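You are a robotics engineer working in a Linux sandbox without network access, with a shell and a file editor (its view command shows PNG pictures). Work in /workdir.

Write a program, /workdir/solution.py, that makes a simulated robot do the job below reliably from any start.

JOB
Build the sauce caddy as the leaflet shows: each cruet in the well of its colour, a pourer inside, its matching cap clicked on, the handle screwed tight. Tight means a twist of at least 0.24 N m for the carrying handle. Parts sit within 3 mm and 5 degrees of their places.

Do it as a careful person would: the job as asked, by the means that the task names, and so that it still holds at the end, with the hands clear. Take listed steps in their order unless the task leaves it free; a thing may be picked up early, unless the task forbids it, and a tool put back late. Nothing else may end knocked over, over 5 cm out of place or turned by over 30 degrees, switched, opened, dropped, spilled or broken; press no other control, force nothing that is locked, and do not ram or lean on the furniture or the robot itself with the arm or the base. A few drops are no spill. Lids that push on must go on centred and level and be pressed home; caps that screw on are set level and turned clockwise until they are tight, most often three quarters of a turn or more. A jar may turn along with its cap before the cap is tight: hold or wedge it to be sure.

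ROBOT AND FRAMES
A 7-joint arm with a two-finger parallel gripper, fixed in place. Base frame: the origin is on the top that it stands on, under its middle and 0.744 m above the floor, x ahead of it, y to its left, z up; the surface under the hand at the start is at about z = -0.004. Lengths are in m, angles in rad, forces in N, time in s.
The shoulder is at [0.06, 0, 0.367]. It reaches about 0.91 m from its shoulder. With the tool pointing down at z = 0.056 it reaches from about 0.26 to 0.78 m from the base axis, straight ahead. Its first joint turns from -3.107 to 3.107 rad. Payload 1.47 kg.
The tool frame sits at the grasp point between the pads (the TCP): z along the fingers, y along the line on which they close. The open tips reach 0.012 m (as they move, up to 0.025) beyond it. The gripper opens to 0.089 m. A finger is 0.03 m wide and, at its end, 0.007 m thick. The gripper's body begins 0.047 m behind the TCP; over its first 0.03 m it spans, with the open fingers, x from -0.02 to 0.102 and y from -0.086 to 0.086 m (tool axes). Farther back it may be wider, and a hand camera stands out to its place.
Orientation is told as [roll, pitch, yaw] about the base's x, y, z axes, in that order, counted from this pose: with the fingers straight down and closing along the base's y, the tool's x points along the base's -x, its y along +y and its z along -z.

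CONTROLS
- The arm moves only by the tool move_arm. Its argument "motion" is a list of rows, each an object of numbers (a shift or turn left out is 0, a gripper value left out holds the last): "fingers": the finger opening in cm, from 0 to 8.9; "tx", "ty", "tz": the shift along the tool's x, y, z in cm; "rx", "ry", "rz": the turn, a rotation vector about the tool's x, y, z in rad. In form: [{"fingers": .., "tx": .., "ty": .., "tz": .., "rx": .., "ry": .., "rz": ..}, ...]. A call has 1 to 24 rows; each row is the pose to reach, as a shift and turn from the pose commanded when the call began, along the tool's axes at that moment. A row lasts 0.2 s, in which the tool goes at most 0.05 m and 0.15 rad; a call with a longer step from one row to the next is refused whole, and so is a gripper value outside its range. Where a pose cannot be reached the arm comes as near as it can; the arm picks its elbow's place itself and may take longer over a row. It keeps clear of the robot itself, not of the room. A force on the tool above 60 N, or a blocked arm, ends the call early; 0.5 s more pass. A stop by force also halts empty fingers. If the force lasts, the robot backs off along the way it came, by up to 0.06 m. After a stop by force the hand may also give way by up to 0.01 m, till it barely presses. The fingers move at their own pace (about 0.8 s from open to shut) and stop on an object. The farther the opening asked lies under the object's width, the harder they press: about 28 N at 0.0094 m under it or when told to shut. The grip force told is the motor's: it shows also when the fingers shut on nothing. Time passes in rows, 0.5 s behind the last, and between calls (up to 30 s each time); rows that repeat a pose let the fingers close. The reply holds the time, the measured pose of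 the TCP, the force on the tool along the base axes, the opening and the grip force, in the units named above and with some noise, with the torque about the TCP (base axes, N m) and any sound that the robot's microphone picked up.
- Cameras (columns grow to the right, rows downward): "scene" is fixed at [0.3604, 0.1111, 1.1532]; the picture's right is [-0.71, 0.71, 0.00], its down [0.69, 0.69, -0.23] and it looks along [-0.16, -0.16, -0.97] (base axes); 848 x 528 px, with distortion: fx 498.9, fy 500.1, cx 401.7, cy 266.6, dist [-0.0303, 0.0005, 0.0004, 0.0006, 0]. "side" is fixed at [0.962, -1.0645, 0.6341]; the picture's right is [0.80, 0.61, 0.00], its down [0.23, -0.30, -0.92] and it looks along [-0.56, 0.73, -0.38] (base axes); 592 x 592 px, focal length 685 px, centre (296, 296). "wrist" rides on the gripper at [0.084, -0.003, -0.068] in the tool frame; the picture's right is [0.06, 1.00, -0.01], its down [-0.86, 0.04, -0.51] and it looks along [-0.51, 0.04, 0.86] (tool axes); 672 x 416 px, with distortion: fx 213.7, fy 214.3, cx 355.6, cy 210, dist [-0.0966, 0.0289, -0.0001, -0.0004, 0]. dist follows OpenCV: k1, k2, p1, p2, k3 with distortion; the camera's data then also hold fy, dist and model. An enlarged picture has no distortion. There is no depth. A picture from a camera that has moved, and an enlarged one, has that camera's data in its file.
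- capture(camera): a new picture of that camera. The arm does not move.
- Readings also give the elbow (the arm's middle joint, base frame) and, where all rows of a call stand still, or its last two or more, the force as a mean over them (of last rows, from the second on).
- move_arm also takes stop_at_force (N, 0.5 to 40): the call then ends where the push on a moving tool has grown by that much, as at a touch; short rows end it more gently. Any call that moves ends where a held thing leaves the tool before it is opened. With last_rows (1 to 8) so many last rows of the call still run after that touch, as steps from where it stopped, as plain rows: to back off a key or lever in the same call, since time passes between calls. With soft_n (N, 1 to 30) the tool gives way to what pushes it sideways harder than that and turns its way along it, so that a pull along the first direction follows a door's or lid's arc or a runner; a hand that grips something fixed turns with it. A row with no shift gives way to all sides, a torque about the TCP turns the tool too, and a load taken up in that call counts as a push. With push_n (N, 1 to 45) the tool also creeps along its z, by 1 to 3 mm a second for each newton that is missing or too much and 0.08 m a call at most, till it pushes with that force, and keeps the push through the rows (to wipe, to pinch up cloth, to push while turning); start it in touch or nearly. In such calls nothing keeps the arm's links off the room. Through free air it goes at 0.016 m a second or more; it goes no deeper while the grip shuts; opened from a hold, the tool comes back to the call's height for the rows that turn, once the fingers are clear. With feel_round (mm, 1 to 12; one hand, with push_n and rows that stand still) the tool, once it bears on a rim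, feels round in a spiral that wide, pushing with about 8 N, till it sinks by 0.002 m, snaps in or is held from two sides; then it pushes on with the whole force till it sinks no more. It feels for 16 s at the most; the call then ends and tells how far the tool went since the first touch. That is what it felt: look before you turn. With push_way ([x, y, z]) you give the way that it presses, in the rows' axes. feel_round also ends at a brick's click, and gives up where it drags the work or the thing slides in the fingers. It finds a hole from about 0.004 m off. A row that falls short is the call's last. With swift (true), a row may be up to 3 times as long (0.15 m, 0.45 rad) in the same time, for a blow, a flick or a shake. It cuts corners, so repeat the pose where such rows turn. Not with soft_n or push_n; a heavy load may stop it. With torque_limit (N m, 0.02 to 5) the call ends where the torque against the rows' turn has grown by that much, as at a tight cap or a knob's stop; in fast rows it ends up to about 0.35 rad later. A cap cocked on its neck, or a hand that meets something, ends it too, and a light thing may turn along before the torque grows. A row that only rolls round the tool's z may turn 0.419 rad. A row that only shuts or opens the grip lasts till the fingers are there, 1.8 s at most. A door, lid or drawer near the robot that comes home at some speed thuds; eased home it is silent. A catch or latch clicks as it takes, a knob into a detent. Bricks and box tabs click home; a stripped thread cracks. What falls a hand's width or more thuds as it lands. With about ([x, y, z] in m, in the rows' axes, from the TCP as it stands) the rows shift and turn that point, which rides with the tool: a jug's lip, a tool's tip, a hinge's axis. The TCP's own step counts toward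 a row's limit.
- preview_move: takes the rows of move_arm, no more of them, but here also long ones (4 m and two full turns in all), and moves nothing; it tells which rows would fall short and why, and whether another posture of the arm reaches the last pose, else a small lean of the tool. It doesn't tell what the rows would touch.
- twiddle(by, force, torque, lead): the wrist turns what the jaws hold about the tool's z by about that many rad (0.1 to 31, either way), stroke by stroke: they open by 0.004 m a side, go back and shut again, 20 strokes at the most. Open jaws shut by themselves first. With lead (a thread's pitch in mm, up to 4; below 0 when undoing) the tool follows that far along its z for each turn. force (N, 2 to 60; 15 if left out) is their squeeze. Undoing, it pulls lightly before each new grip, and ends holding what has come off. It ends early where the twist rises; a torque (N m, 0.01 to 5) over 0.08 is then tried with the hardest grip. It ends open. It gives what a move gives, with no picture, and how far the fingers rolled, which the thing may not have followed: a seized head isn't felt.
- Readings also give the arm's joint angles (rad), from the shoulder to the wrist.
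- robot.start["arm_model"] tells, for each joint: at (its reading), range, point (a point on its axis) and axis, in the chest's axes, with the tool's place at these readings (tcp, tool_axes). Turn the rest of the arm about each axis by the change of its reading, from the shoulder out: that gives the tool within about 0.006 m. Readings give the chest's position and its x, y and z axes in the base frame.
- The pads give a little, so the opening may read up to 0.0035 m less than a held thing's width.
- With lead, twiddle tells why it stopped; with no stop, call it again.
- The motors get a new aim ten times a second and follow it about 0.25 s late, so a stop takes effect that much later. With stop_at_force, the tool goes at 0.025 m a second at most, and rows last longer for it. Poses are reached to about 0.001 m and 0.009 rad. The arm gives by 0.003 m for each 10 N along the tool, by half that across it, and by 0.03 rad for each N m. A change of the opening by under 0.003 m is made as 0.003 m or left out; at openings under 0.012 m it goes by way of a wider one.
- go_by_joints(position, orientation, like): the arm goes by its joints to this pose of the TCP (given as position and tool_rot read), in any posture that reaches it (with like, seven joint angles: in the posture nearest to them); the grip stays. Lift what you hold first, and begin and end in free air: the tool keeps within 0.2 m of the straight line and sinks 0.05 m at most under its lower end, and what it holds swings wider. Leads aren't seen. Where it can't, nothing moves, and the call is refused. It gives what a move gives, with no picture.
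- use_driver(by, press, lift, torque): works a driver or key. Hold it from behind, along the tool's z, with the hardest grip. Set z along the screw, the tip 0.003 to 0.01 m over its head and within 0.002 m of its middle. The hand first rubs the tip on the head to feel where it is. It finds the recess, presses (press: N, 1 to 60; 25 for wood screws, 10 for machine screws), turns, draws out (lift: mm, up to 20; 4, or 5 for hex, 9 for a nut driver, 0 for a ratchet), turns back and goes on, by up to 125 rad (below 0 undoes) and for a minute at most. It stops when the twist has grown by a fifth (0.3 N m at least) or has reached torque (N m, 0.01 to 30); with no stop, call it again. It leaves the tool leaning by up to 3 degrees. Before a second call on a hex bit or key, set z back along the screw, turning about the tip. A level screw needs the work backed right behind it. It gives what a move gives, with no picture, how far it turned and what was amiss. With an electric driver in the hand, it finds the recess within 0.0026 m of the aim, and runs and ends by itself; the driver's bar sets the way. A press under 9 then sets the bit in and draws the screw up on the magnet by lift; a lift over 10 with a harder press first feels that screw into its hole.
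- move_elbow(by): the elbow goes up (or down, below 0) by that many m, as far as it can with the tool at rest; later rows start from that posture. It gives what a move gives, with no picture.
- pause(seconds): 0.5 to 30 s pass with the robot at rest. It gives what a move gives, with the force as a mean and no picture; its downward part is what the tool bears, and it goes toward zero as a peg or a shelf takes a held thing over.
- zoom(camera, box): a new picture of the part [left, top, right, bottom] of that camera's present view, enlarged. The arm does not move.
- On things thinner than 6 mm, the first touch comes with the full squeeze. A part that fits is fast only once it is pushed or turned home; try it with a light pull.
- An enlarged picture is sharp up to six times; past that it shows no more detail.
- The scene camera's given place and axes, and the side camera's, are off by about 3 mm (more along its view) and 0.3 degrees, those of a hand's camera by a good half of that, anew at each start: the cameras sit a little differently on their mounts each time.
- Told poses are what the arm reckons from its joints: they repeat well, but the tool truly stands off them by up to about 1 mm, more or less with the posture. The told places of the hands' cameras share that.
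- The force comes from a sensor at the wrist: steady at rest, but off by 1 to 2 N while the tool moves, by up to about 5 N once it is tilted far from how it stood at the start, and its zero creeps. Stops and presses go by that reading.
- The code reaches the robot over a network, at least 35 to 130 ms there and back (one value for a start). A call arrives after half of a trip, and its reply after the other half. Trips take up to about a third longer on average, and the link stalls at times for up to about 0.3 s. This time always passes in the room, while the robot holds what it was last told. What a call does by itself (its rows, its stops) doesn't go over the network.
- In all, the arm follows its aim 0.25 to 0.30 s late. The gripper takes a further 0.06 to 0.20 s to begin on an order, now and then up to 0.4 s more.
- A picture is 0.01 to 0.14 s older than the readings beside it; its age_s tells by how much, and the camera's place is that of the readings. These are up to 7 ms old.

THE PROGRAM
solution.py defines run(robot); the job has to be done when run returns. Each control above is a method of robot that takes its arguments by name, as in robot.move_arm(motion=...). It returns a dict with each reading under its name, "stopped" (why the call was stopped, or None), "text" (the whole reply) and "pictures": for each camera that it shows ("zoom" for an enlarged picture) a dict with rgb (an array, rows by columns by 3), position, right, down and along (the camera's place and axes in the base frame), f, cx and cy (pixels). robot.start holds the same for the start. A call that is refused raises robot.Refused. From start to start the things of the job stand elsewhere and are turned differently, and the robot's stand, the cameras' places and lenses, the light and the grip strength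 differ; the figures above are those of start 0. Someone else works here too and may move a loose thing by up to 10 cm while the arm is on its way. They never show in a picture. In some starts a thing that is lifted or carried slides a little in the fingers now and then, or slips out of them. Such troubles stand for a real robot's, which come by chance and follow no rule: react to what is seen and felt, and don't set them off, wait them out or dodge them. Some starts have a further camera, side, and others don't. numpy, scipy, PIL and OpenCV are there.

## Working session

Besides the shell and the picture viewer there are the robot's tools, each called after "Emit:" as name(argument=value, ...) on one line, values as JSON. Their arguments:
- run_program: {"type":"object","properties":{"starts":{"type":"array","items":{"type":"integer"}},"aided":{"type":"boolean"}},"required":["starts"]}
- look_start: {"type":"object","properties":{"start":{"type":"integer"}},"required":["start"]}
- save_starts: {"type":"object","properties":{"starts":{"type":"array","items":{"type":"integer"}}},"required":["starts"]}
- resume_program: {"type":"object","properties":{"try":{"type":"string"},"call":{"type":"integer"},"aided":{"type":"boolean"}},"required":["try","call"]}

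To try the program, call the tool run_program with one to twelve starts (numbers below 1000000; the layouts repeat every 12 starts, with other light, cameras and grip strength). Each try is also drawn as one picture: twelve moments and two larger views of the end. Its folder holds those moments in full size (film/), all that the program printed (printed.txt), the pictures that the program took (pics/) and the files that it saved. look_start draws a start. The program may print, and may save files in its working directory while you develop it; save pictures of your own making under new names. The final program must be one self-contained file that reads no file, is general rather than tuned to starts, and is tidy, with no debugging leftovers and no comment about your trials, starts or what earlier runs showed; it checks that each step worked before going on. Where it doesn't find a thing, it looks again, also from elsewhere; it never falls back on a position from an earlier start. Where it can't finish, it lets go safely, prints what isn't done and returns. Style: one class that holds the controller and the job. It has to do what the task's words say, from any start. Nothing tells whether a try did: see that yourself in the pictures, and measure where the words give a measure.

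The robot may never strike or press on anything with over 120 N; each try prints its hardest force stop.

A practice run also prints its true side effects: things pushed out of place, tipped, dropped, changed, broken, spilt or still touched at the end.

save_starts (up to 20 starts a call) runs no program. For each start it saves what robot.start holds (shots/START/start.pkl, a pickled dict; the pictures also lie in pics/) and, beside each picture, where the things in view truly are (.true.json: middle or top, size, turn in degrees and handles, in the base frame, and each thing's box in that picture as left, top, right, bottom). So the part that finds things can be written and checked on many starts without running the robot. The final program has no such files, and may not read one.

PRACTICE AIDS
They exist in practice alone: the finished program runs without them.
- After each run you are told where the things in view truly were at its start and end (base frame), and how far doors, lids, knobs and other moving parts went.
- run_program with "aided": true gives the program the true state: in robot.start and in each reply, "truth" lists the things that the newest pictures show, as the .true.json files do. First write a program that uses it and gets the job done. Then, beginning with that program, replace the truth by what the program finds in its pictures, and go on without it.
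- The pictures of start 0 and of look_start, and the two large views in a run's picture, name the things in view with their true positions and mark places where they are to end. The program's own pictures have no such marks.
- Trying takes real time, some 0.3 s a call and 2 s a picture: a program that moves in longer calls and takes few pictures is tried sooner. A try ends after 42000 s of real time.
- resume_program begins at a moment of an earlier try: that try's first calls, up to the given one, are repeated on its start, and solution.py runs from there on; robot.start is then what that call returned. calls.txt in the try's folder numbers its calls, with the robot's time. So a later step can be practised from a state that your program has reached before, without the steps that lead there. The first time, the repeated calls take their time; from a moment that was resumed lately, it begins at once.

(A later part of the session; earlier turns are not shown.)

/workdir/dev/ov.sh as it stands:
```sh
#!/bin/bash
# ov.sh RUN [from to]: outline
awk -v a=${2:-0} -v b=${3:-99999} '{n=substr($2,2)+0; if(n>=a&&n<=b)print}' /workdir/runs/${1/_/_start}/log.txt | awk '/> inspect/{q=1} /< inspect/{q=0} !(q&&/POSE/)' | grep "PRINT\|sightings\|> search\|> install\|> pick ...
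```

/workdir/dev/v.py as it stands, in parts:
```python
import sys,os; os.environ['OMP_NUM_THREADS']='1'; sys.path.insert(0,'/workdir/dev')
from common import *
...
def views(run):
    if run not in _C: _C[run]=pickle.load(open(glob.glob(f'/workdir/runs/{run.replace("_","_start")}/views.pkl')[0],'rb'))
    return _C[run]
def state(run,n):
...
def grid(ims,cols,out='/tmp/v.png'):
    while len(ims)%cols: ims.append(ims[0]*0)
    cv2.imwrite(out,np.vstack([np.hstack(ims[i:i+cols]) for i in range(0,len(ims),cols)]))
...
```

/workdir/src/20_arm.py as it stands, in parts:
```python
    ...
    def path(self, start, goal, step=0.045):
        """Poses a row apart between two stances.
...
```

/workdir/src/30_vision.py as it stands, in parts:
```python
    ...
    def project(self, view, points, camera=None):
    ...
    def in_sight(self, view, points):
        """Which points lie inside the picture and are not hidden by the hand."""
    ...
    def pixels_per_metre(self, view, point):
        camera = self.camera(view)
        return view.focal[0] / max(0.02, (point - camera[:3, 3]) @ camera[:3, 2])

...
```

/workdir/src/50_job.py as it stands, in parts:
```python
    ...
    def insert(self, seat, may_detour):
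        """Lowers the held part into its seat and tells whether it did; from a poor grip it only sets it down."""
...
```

```bash
cd /workdir && dev/ov.sh 018_128 205 265 230 | tail -12; python3 - <<'P'
import sys; sys.path.insert(0,'/workdir/dev')
from v import *
V=views('018_128'); ims=[]; X=np.array([.446,-.01,-.002])
for n,d in enumerate(V):
    if 205<d['call']<351:
        b,v=state('018_128',n)
        if b.in_sight(v,X[None])[0]:
            u=b.project(v,X); k=b.pixels_per_metre(v,X); h=int(.06*k)
            im=cv2.resize(cv2.getRectSubPix(v.rgb[:,:,::-1].copy(),(2*h,2*h),tuple(u)),(260,260),interpolation=cv2.INTER_CUBIC)
            cv2.putText(im,f'{n} #{d["call"]} {k:.0f}',(5,18),0,.55,(0,255,255),2); ims.append(im)
grid(ims[:15],5)
P
```

```text
#213 sightings sleeve 0.39/139[272 15] 0.39/145[377 30]
#229 sightings sleeve 0.41/324[535 -171]t89y-15 0.40/472[489 -92]t90y80 0.40/143[271 13] 0.39/198[377 30] 0.38/406[516 -180] 0.37/71[508 -403]t89y-79 0.37/109[308 -242]t89y143 0.35/107[509 -416]t90y96
#245 sightings sleeve 0.38/631[490 -91]t90y87
#245 < inspect False
#263 sightings sleeve 0.61/23[805 -354]t90y-22 0.53/41[798 -349] 0.45/26[761 -247]t90y-23 0.45/25[800 -260]t89y-11 0.44/376[492 -96]t90y173 0.44/399[492 -87]t90y178 0.41/38[47 -129]t90y-89 0.40/35[23 -130]t89y-90
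```

View /tmp/v.png

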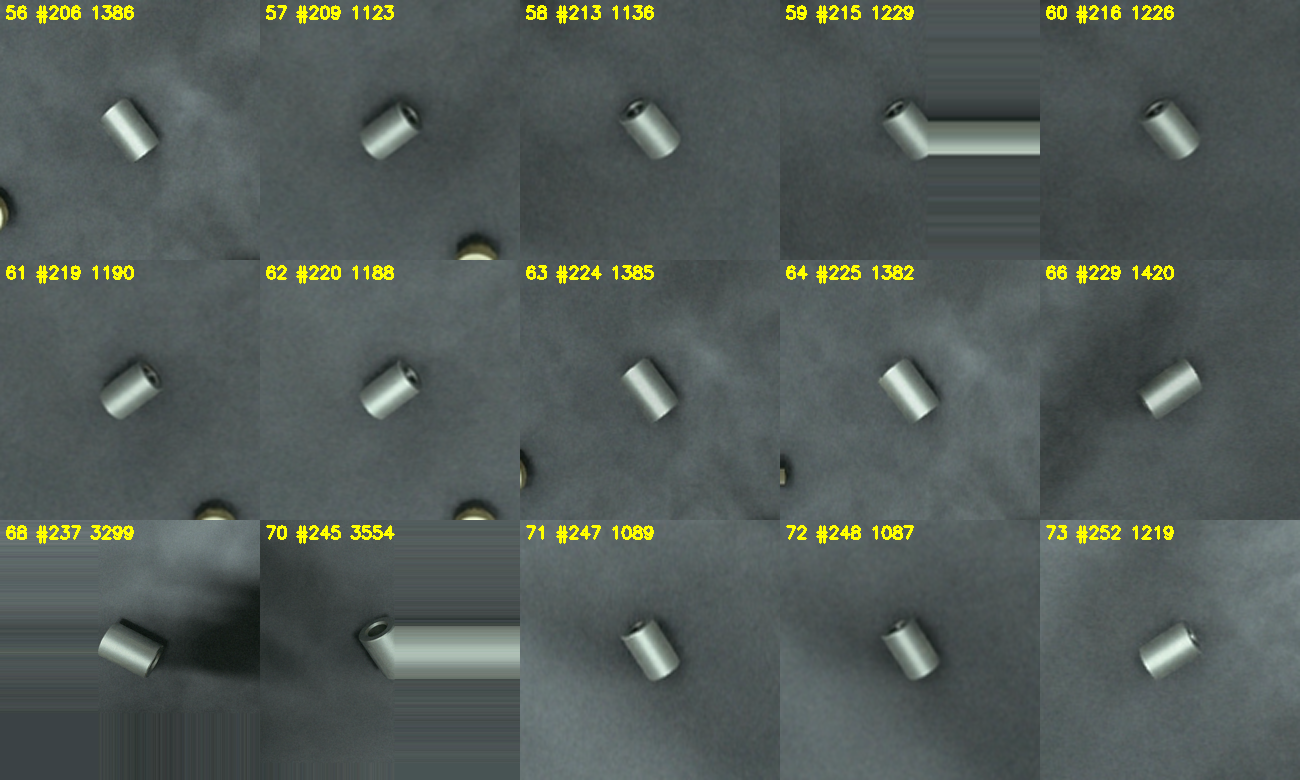

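```bash
cd /workdir && wc -l src/*.py && cat src/10_head.py src/20_arm.py
```

```text
  119 src/10_head.py
  312 src/20_arm.py
  379 src/30_vision.py
  114 src/40_survey.py
  466 src/50_job.py
 1390 total
"""Builds the sauce caddy: sleeve, cruets, guard, handle, pourers and caps, in the leaflet's order.

Every part is a set of turned solids whose edges are fitted to enlarged pictures of the wrist
camera. Poses are 4 x 4 matrices in the base frame; a part's origin is the middle of its foot.
"""
import itertools
import re
from types import SimpleNamespace

import cv2
import numpy as np
from scipy import ndimage
from scipy.optimize import linear_sum_assignment
from scipy.spatial import ConvexHull
from scipy.spatial.transform import Rotation

COLOURS = ("green", "red", "yellow", "black", "white")
FIFTH = 2 * np.pi / 5

# The kit's proportions in mm; its true size is measured. A solid has an outer wall and a bore,
# both as (radius, height) from the foot up, and the circles that show as edges (rims).
WELL_CIRCLE = 58.0
WELLS = [(WELL_CIRCLE * np.cos(k * FIFTH), WELL_CIRCLE * np.sin(k * FIFTH)) for k in range(5)]
SHAPES = {
    "base": [dict(wall=[(88.5, 0), (88.5, 16.8), (87.4, 18.7)], rims=[(87.8, 18.4)]),
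             dict(wall=[(4, 18.7), (4, 72.5), (2.8, 74)], rims=[(2.8, 74)])]
            + [dict(at=at, wall=[(26.3, 18.7), (26.3, 25.9)], bore=[(21.8, 18.7), (21.8, 24.6), (23.2, 25.9)],
                    rims=[(26.3, 18.8), (26.3, 25.9), (21.8, 18.8), (21.8, 24.6)]) for at in WELLS],
    "guard": [dict(wall=[(11, 0), (11, 16)], bore=[(4.5, 0), (4.5, 16)], rims=[(10.9, 16), (4.5, 16)])]
             + [dict(at=at, wall=[(26.8, 0), (26.8, 5.1)], bore=[(23, 0), (23, 5.1)],
                     rims=[(26.8, 5.1), (23, 5.1)]) for at in WELLS],
    "sleeve": [dict(wall=[(9, 0), (9, 25.5), (8.5, 26)], bore=[(4.65, 0), (4.65, 24.8), (5.7, 26)],
                    rims=[(9, 0.8), (8.8, 25.8), (4.65, 24.8)])],
    "cruet": [dict(wall=[(20, 0), (21, 1.5), (21, 46.5), (19.9, 50), (11.8, 60), (11.8, 76)],
                   bore=[(8.2, 20), (8.2, 74.7), (9.4, 76)],
                   rims=[(20.9, 1.4), (11.7, 75.7), (8.2, 74.7)])],
    "pourer": [dict(wall=[(7.7, 0), (7.7, 10), (11.4, 10), (11.4, 18), (4.8, 18), (2.9, 29)],
                    rims=[(7.7, 1), (11.4, 10), (11.4, 18), (4.8, 18), (2.9, 29), (1.4, 29)])],
    "cap": [dict(wall=[(16, 0), (16, 31.5), (14.5, 33)], bore=[(13, 0), (12.3, 1), (12.3, 30)],
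                 rims=[(16, 0.3), (12.3, 1), (15.8, 31.7)])],
    "handle": [dict(wall=[(14, 0), (14, 4), (8, 9), (8, 62), (10, 62), (16.8, 70), (16.8, 82), (11.7, 90)],
                    bore=[(5, 0), (4.3, 1), (4.3, 20)], rims=[(14, 0), (14, 4), (10, 62), (11.7, 90)])],
}
# The ways a part can rest on the table: its axis' tilt in degrees, and the height (mm) of its plainest edges.
RESTS = {
    "base": [(0, 24)],
    "guard": [(0, 5)],
    "sleeve": [(0, 25.5), (90, 9)],
    "cruet": [(0, 75.3), (90, 21)],
    "pourer": [(0, 18), (68, 10), (90, 11), (128, 8)],
    "cap": [(0, 32), (90, 16), (180, 32.5)],
    "handle": [(87.5, 15), (0, 90), (180, 90)],
}
# Paint against the table beside it: redness, yellowness and lightness, as logarithms of ratios.
PAINTS = {"green": (-0.4, 0.15, -0.45), "red": (0.65, 0.45, -0.45), "yellow": (0.17, 0.95, -0.15),
          "black": (0.0, 0.05, -0.75), "white": (0.0, 0.07, 0.25)}
# Heights in mm over a part's foot: where it is gripped (and how wide it is there) and how low the fingertips go.
# seat is the height of its foot in the finished caddy; from entry above that it can touch what it goes onto,
# and from guided above it, it may be let go. span (m) is how much a picture of it takes in.
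HANDLING = {
    "sleeve": SimpleNamespace(grip=17, width=18, tips=8, seat=18, entry=56, guided=25, span=0.085),
    "cruet": SimpleNamespace(grip=38, width=42, tips=28, seat=18, entry=7, guided=3.5, span=0.12),
    "guard": SimpleNamespace(grip=12, width=22, tips=6.5, seat=44, entry=30, guided=10, span=0.2),
    "handle": SimpleNamespace(grip=76, width=32.5, tips=62, seat=60, entry=14, guided=9, span=0.14),
    "pourer": SimpleNamespace(grip=14, width=22.8, tips=7, seat=84, entry=10, guided=6, span=0.085),
    "cap": SimpleNamespace(grip=23, width=32, tips=14, seat=86, entry=27, guided=4, span=0.085),
}
STEPS = ([("sleeve", None)] + [("cruet", colour) for colour in COLOURS] + [("guard", None), ("handle", None)]
         + [("pourer", colour) for colour in COLOURS] + [("cap", colour) for colour in COLOURS])
# The least score of a fit that is believed.
PLAIN = {"base": 0.38, "guard": 0.55, "sleeve": 0.5, "cruet": 0.45, "pourer": 0.5, "cap": 0.5, "handle": 0.45}

SHOULDER, SHOULDER_HEIGHT = np.array([0.06, 0.0]), 0.367
FINGERS_DOWN = np.diag([-1.0, 1.0, -1.0, 1.0])
UP = np.array([0.0, 0.0, 1.0])
LOOKOUT_HEIGHT = 0.35
WIDEST = 0.089
SIDEWAYS_GIVE = 0.0002  # m for each newton
TWISTS = np.linspace(-2.85, 2.85, 39)
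DETOUR = 12.0  # the awkwardness from which it pays to set a part down and grip it anew
FACET = np.pi / 4  # the handle's head has eight sides
STROKE, WOUND_BACK = 5 * FACET, -2.3
TIGHT = 0.24  # N m
# A finger's stretches: from and to how far behind its tip, and how thick.
FINGER = ((0, 0.017, 0.007), (0.017, 0.04, 0.0115), (0.04, 0.054, 0.018), (0.054, 0.067, 0.028))
CORNERS = np.array([(x, y, z) for x in (0, 1) for y in (0, 1) for z in (0, 1)])


class CaddyBuilder:
    """The arm's controller, its eyes and the job."""

    def __init__(self, robot):
        self.robot = robot
        self.parts, self.base, self.wells = [], None, {}
        self.held = self.grip = None
        self.snapped, self.sprung, self.knocks = False, np.zeros(3), 0
        self.read(robot.start)
        self.mount_fix, self.scale, self.table = np.eye(4), 1.0, -0.004
        self.first_view = self.view_of(robot.start["pictures"]["wrist"])
        self.overviews, self.table_tints, self.work_area, self.roomy_places = [], None, None, None
        self.tried = []

    # ------------------------------------------------------------------ geometry

    @staticmethod
    def frame(shift=(0, 0, 0), turn=(0, 0, 0)):
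        pose = np.eye(4)
        pose[:3, :3] = cv2.Rodrigues(np.array(turn, float))[0]
        pose[:3, 3] = shift
        return pose

    @staticmethod
    def apply(pose, points):
        return np.asarray(points) @ pose[:3, :3].T + pose[:3, 3]

    @staticmethod
    def wrap(angle, period=2 * np.pi):
        return (angle + period / 2) % period - period / 2

    @staticmethod
    def bearing(position):
        return np.arctan2(position[1] - SHOULDER[1], position[0] - SHOULDER[0])

    def tool_pose(self, position, twist, lean=0.0):
        """At twist 0 the camera is on the side away from the robot; a lean above 0 raises the camera."""
        yaw = self.bearing(position) + np.pi - twist
        return self.frame(position, yaw * UP) @ FINGERS_DOWN @ self.frame(turn=(0, lean, 0))

    def stance(self, pose):
        """A tool pose as x, y, z, twist and lean."""
        twist = self.wrap(self.bearing(pose[:3, 3]) + np.pi - np.arctan2(-pose[0, 1], pose[1, 1]))
        return np.array([*pose[:3, 3], twist, np.arctan2(pose[2, 0], -pose[2, 2])])

    @staticmethod
    def wrist_radius(stance):
        """About how far the wrist is from the shoulder, as seen from above."""
        x, y, _, twist, lean = stance
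        return np.hypot(x - SHOULDER[0], y - SHOULDER[1]) - 0.25 * np.sin(lean) * np.cos(twist)

    def raised(self, pose, by):
        return self.frame(by * UP) @ pose

    def backed(self, pose, by):
        return pose @ self.frame(-by * UP)

    # ------------------------------------------------------------------ the arm

    def read(self, reply):
        """Takes in the readings; a part that has left the fingers interrupts whatever was under way."""
        self.reply, self.gap = reply, reply["grip_width"]
        self.joints, self.force = np.array(reply["joint angles"]), np.array(reply["contact_force"])
        self.knocks += "leant on" in reply["text"]
        self.snapped |= bool(re.search(r"heard:.*(snap|click)", reply["text"]))
        turn = Rotation.from_euler("xyz", reply["tool_rot"]).as_rotvec()
        self.tool = self.frame(reply["position"], turn) @ FINGERS_DOWN
        if self.held:
            part = self.held
            part.pose = self.tool @ self.grip
            if self.gap < self.width(part.kind, self.grip) - 0.007:
                self.held, part.lost = None, True
                part.pose = self.resting(part.kind, self.middle(part))
                raise InterruptedError(f"the {part.kind} slipped out of the fingers")

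    def rows(self, poses, opening=None):
        rows, turn = [], np.zeros(3)
        for step in np.linalg.inv(self.tool) @ np.array(poses):
            short = Rotation.from_matrix(step[:3, :3]).as_rotvec()
            long = short * (1 - 2 * np.pi / max(np.linalg.norm(short), 1e-9))
            turn = short if np.linalg.norm(short - turn) < np.pi else long
            values = np.r_[100 * step[:3, 3], turn].round(6).tolist()
            rows.append(dict(zip(("tx", "ty", "tz", "rx", "ry", "rz"), values)))
            if opening is not None:
                rows[-1]["fingers"] = round(100 * float(np.clip(opening, 0, WIDEST)), 3)
        return rows

    def follow(self, poses, opening=None, **options):
        """Moves through the poses, one a row, and tells whether the tool got to the last."""
        for first in range(0, len(poses), 24):
            batch = poses[first:first + 24]
            self.read(self.robot.move_arm(motion=self.rows(batch, opening), **options))
            if self.reply["stopped"] or np.linalg.norm((self.tool - batch[-1])[:3] * [0.1, 0.1, 0.1, 1]) > 0.007:
                return False
        return True

    def path(self, start, goal, step=0.045):
        """Poses a row apart between two stances.

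        The hand stands straight while it twists, which keeps the wrist from flipping over,
        and its line bends to keep the wrist off the shoulder.
        """
        straightened = np.array([1, 1, 1, 1, np.clip(1.5 - 3 * abs(goal[3] - start[3]), 0, 1)])
        stances = np.linspace(start * straightened, goal * straightened, 120)
        spokes = stances[:, :2] - SHOULDER
        radii = np.linalg.norm(spokes, axis=1)
        least = np.minimum(np.linspace(self.wrist_radius(start), self.wrist_radius(goal), 120), 0.21 + 0.36 * stances[:, 2])
        stances[:, :2] += spokes * (np.maximum(least - self.wrist_radius(stances.T), 0) / radii)[:, None]
        stances = np.vstack([start, stances, goal])
        steps = np.diff(stances, axis=0)
        turns = np.hypot(np.diff(self.bearing(stances.T)) - steps[:, 3], steps[:, 4]) / np.clip(3 * step, 0.06, 0.13)
        gone = np.r_[0, np.cumsum(np.maximum(np.linalg.norm(steps[:, :3], axis=1) / step, turns))]
        marks = np.linspace(0, gone[-1], int(gone[-1]) + 2)[1:]
        stances = np.column_stack([np.interp(marks, gone, column) for column in stances.T])
        return [self.tool_pose(stance[:3], *stance[3:]) for stance in stances]

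    def move(self, goal, step=0.045, opening=None, **options):
        return self.follow(self.path(self.stance(self.tool), self.stance(goal), step), opening, **options)

    def go(self, goal, step=0.045, opening=None, **options):
        """A move that has to arrive."""
        if not self.move(goal, step, opening, **options):
            self.follow([self.tool] * 3)
            raise InterruptedError("the hand did not get where it was sent")

    def roll(self, by, step=0.4, **options):
        """Turns the hand about its own axis, clockwise as seen from behind it."""
        angles = np.linspace(0, by, int(abs(by) / step) + 2)[1:]
        return self.follow([self.tool @ self.frame(turn=angle * UP) for angle in angles], **options)

    def set_fingers(self, opening):
        self.follow([self.tool], opening)

    def press(self, force):
        """Bears straight down in small steps, until the force is reached or something snaps in or gives way."""
        start = self.tool[:3, 3]
        while self.force[2] < force and not self.snapped and start[2] - self.tool[2, 3] < 0.005:
            goal = self.frame([*(start - self.tool[:3, 3] + SIDEWAYS_GIVE * self.force)[:2], -0.002]) @ self.tool
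            if not self.follow([goal]) or self.sprung[2] < -0.03:
                break
            self.sprung += (goal - self.tool)[:3, 3]

    def ease_off(self):
        """Takes back what the arm has given in pressing, so that it doesn't spring when it comes free."""
        sprung, self.sprung = self.sprung, np.zeros(3)
        if sprung.any():
            self.follow([self.frame(-sprung) @ self.tool])

    def route(self, goal):
        """Up, across and down, no higher than it takes to pass over what stands in the way."""
        points, boxes, floor = self.obstacles(self.held), self.hand_boxes(WIDEST), 0.105
        if self.held:
            load = self.apply(np.linalg.inv(self.tool), self.surface(self.held))
            boxes = np.r_[self.hand_boxes(self.gap), [[load.min(0), load.max(0)]]]
            floor = 0.02 + max(self.length(part.kind) for part in self.parts[1:] if part.seat is None)
        hanging = -min((self.corners(boxes) @ pose[2, :3]).min() for pose in (self.tool, goal))
        start, goal = self.stance(self.tool), self.stance(goal)
        for height in self.table + hanging + np.arange(min(floor, 0.105), 0.2, 0.015):
            begin, end = (np.r_[stance[:2], max(height, stance[2]), stance[3:]] for stance in (start, goal))
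            room = self.clearance(self.path(begin, end, 0.02), boxes, points)
            if room.min() > 0.01 and room[2:-3].min(initial=1) > 0.02:
                break
        return [self.path(start, begin), self.path(begin, end, 0.024 if self.held else 0.045), self.path(end, goal)]

    def reachable(self, poses):
        keep = np.unique(np.linspace(0, len(poses) - 1, 24).round().astype(int))
        reply = self.robot.preview_move(motion=self.rows([poses[k] for k in keep]))
        return not re.search(r"would fall short: row", reply["text"])

    def cruise(self, poses, opening=None, **options):
        """Follows poses through free air, keeping the posture, and tells whether the tool got to the last."""
        for stretch in np.array_split(poses, len(poses) // (20 if self.held else 12) + 1):
            start = self.stance(self.tool)
            if not self.follow(stretch, opening, **options):
                self.follow(self.path(self.stance(self.tool), start, 0.02)[:2])
                return False
            self.keep_posture()
        return True

    def travel(self, goal, opening=None):
        """Goes over the work to a pose, feeling its way if something unknown may stand there."""
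        self.unflip()
        up, across, down = self.route(goal)
        care = {"stop_at_force": 12} if self.doubt(goal[None], self.hand_boxes(self.gap))[0] > 3 else {}
        if abs(up[-1] - self.tool).max() > 0.005:
            self.go(up[-1], 0.03)
        if not self.cruise(across, opening, **care):
            raise InterruptedError("the hand did not get where it was sent")
        if abs(down[-1] - across[-1]).max() > 0.005:
            self.go(down[-1], 0.03, **care)

    def get_ready(self):
        """Brings the hand ahead of the robot, high up, with the wrist untwisted."""
        start = self.stance(self.tool)
        start[3] = self.joints[6] + self.wrap(start[3] - self.joints[6])
        high = np.r_[start[:2], LOOKOUT_HEIGHT, start[3:]]
        self.cruise(self.path(start, high) + self.path(high, np.array([0.39, 0, LOOKOUT_HEIGHT, 0, 0])), WIDEST)

    def change_posture(self, like):
        """Takes the posture nearest to some joint angles, with the tool where it is."""
        try:
            self.read(self.robot.go_by_joints(position=list(self.reply["position"]),
                                              orientation=list(self.reply["tool_rot"]), like=list(map(float, like))))
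        except self.robot.Refused:
            pass

    def keep_posture(self):
        """Swings the elbow, which wanders sideways as the hand moves, back over the line to the wrist."""
        swing = np.inf
        while 0.28 < abs(self.joints[2]) < abs(swing) - 0.1:
            swing = self.joints[2]
            self.change_posture(self.joints + np.clip(swing, -0.45, 0.45) * np.array([1, 0, -1, 0, 0, 0, 0]))

    def unflip(self):
        """Turns the wrist back, high over a roomy place, if it has flipped over."""
        if abs(self.joints[4]) > np.pi / 2 and self.joints[5] < -0.2:
            start = self.stance(self.tool)
            high, place = np.r_[start[:2], max(start[2], 0.25), start[3:]], self.roomy_place(start)
            if self.cruise(self.path(start, high) + self.path(high, np.r_[place, LOOKOUT_HEIGHT, start[3], 0])):
                self.change_posture([self.bearing(place), -0.4, 0, 2.4, 0, 1.2, start[3]])

    # ------------------------------------------------------------------ room for the hand

    @staticmethod
    def tip_reach(gap):
        """How far the fingertips, which swing on links, reach beyond the tool's origin."""
        return np.sqrt(0.055 ** 2 - (gap / 2 - 0.0085) ** 2) - 0.03

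    def finger_boxes(self, gap):
        """The fingers with their links, and the palm, as boxes (low and high corner in the tool's frame)."""
        tip = self.tip_reach(gap)
        finger = np.array([[(-0.015, gap / 2, tip - far), (0.015, gap / 2 + thick, tip - near)]
                           for near, far, thick in FINGER])
        return np.sort(np.r_[finger, finger * [1, -1, 1], [[(-0.02, -0.045, -0.085), (0.03, 0.045, -0.047)]]], axis=1)

    def hand_boxes(self, gap):
        """The fingers, followed by the bulky boxes: the outer links, the camera, the gripper's body and the wrist."""
        bulge = 0.054 + 0.36 * gap
        return np.r_[self.finger_boxes(gap),
                     [[(-0.018, -bulge, -0.085), (0.018, bulge, self.tip_reach(gap) - 0.066)],
                      [(0.02, -0.032, -0.11), (0.112, 0.032, -0.044)],
                      [(-0.055, -0.05, -0.17), (0.07, 0.05, -0.072)],
                      [(-0.055, -0.055, -0.3), (0.055, 0.055, -0.17)]]]

    @staticmethod
    def corners(boxes):
        return (boxes[:, :1] + CORNERS * (boxes[:, 1:] - boxes[:, :1])).reshape(-1, 3)

    def surface(self, part):
        """Points spread over a part's outside."""
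        points = []
        for solid in SHAPES[part.kind]:
            wall, (x, y) = np.array(solid["wall"]), solid.get("at", (0, 0))
            between = np.arange(wall[0, 1] + 8, wall[-1, 1], 10)
            for radius, height in [*wall, *zip(np.interp(between, wall[:, 1], wall[:, 0]), between)]:
                angle = np.linspace(0, 2 * np.pi, 6 + int(radius / 2), endpoint=False)
                points.append(np.column_stack([x + radius * np.cos(angle), y + radius * np.sin(angle),
                                               np.full_like(angle, height)]))
        return self.apply(part.pose, np.vstack(points) * self.scale * 1e-3)

    def obstacles(self, but=None):
        return np.vstack([self.surface(part) for part in self.parts if part is not but])

    @staticmethod
    def clearance(poses, boxes, points):
        """For each tool pose, how far the boxes stay from the points (below 0: how deep they cut in)."""
        middles, halves = boxes.mean(1), (boxes[:, 1] - boxes[:, 0]) / 2
        low, high = boxes.min((0, 1)) - 0.04, boxes.max((0, 1)) + 0.04
        least = []
        for pose in poses:
            local = (points - pose[:3, 3]) @ pose[:3, :3]
            outside = abs(local[((local > low) & (local < high)).all(1), None] - middles) - halves
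            distances = np.linalg.norm(np.maximum(outside, 0), axis=2) + np.minimum(outside.max(2), 0)
            least.append(distances.min(initial=0.04))
        return np.array(least)

    def beyond_work_area(self, points):
        return (points[..., :2] @ self.work_area[:, :2].T + self.work_area[:, 2]).max(-1)

    def seen_free(self, points):
        """Which of a (rows, columns, 3) array of points have bare table behind them in some overview."""
        return np.any([self.in_sight(view, points) & (self.sample(view.bare, self.project(view, points)) > 0.5)
                       for view in self.overviews], axis=0)

    def roomy_place(self, near):
        return self.roomy_places[np.linalg.norm(self.roomy_places - near[:2], axis=1).argmin()]

    def doubt(self, poses, boxes):
        """For each tool pose, how far the hand goes where walls or foreign things might stand."""
        corners = self.corners(boxes) @ np.swapaxes(poses[:, :3, :3], 1, 2) + poses[:, None, :3, 3]
        heights, bulky = corners[..., 2] - self.table, np.arange(8 * len(boxes)) >= 8 * len(boxes) - 32
        beyond = self.beyond_work_area(corners)
        unknown = (beyond > 0) | (np.linalg.norm(corners[..., :2] - SHOULDER, axis=2) < 0.2)
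        unseen = ~self.seen_free(corners) & np.where(bulky, heights < 0.2, unknown & (heights < 0.03))
        return (0.25 * unseen.sum(1) + 40 * np.maximum(beyond[:, bulky].max(1) - 0.05, 0)
                + np.where((heights < np.where(bulky, 0.008, 0.001)).any(1), np.inf, 0))

    def strain(self, poses):
        """For each tool pose, how much the arm has to fold up, stretch or twist."""
        twist, lean = np.array([self.stance(pose)[3:] for pose in poses]).T
        axes = poses[:, :3, 2]
        wrists = poses[:, :3, 3] - 0.247 * axes - [*SHOULDER, SHOULDER_HEIGHT]
        to_elbow = 0.29 * UP - wrists
        to_elbow /= np.linalg.norm(to_elbow, axis=1, keepdims=True)
        offsets = to_elbow - axes * (to_elbow * axes).sum(1, keepdims=True)
        reach = np.linalg.norm(wrists + 0.076 * offsets / np.linalg.norm(offsets, axis=1, keepdims=True), axis=1)
        outward = np.sin(lean) * np.cos(twist) - np.linalg.norm(wrists[:, :2], axis=1)
        folded, stretched, twisted = np.maximum(0.2 - reach, 0), np.maximum(reach - 0.6, 0), abs(twist) - 2.4
        return (60 * folded + 100 * np.maximum(folded - 0.03, 0) + 60 * stretched + 15 * np.maximum(outward, 0)
                + 4 * abs(lean) + 0.05 * abs(twist) + np.where(twisted > 0.5, np.inf, 2 * np.maximum(twisted, 0)))

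    def awkwardness(self, poses, opening, part, back):
        """What speaks against each tool pose at a part; back(pose, by) gives the way out of it."""
        poses, boxes, points = np.array(poses), self.hand_boxes(opening), self.obstacles(part)
        cost = self.doubt(poses, boxes) + self.strain(poses)
        for pose in self.tried:
            cost += self.likeness(poses, pose)
        possible = np.isfinite(cost)
        room = np.min([self.clearance([back(pose, by) for pose in poses[possible]], boxes, points)
                       for by in (0, 0.03, 0.06)], axis=0)
        cost[possible] += np.where(room < 0.001, np.inf, 5 * np.maximum(1 - room / 0.02, 0) ** 2)
        return cost

    @staticmethod
    def likeness(poses, pose):
        return np.exp(-(((poses - pose) * [1, 1, 1, 20]) ** 2).sum((1, 2)) / 0.3)

    def best_pose(self, poses, cost, back, hover):
        """The index of the cheapest tool pose that the arm can reach, coming from hover (m) away."""
        self.unflip()
        poses, cost = np.array(poses), np.array(cost)
        for _ in range(25):
            best = cost.argmin()
            if not np.isfinite(cost[best]):
                break
            over = back(poses[best], hover)
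            way = sum(self.route(over), []) + self.path(self.stance(over), self.stance(poses[best]), 0.02)
            if self.reachable(way):
                self.tried.append(poses[best])
                return best
            cost += 1.5 * self.likeness(poses, poses[best])
            cost[best] = np.inf
        return None
```

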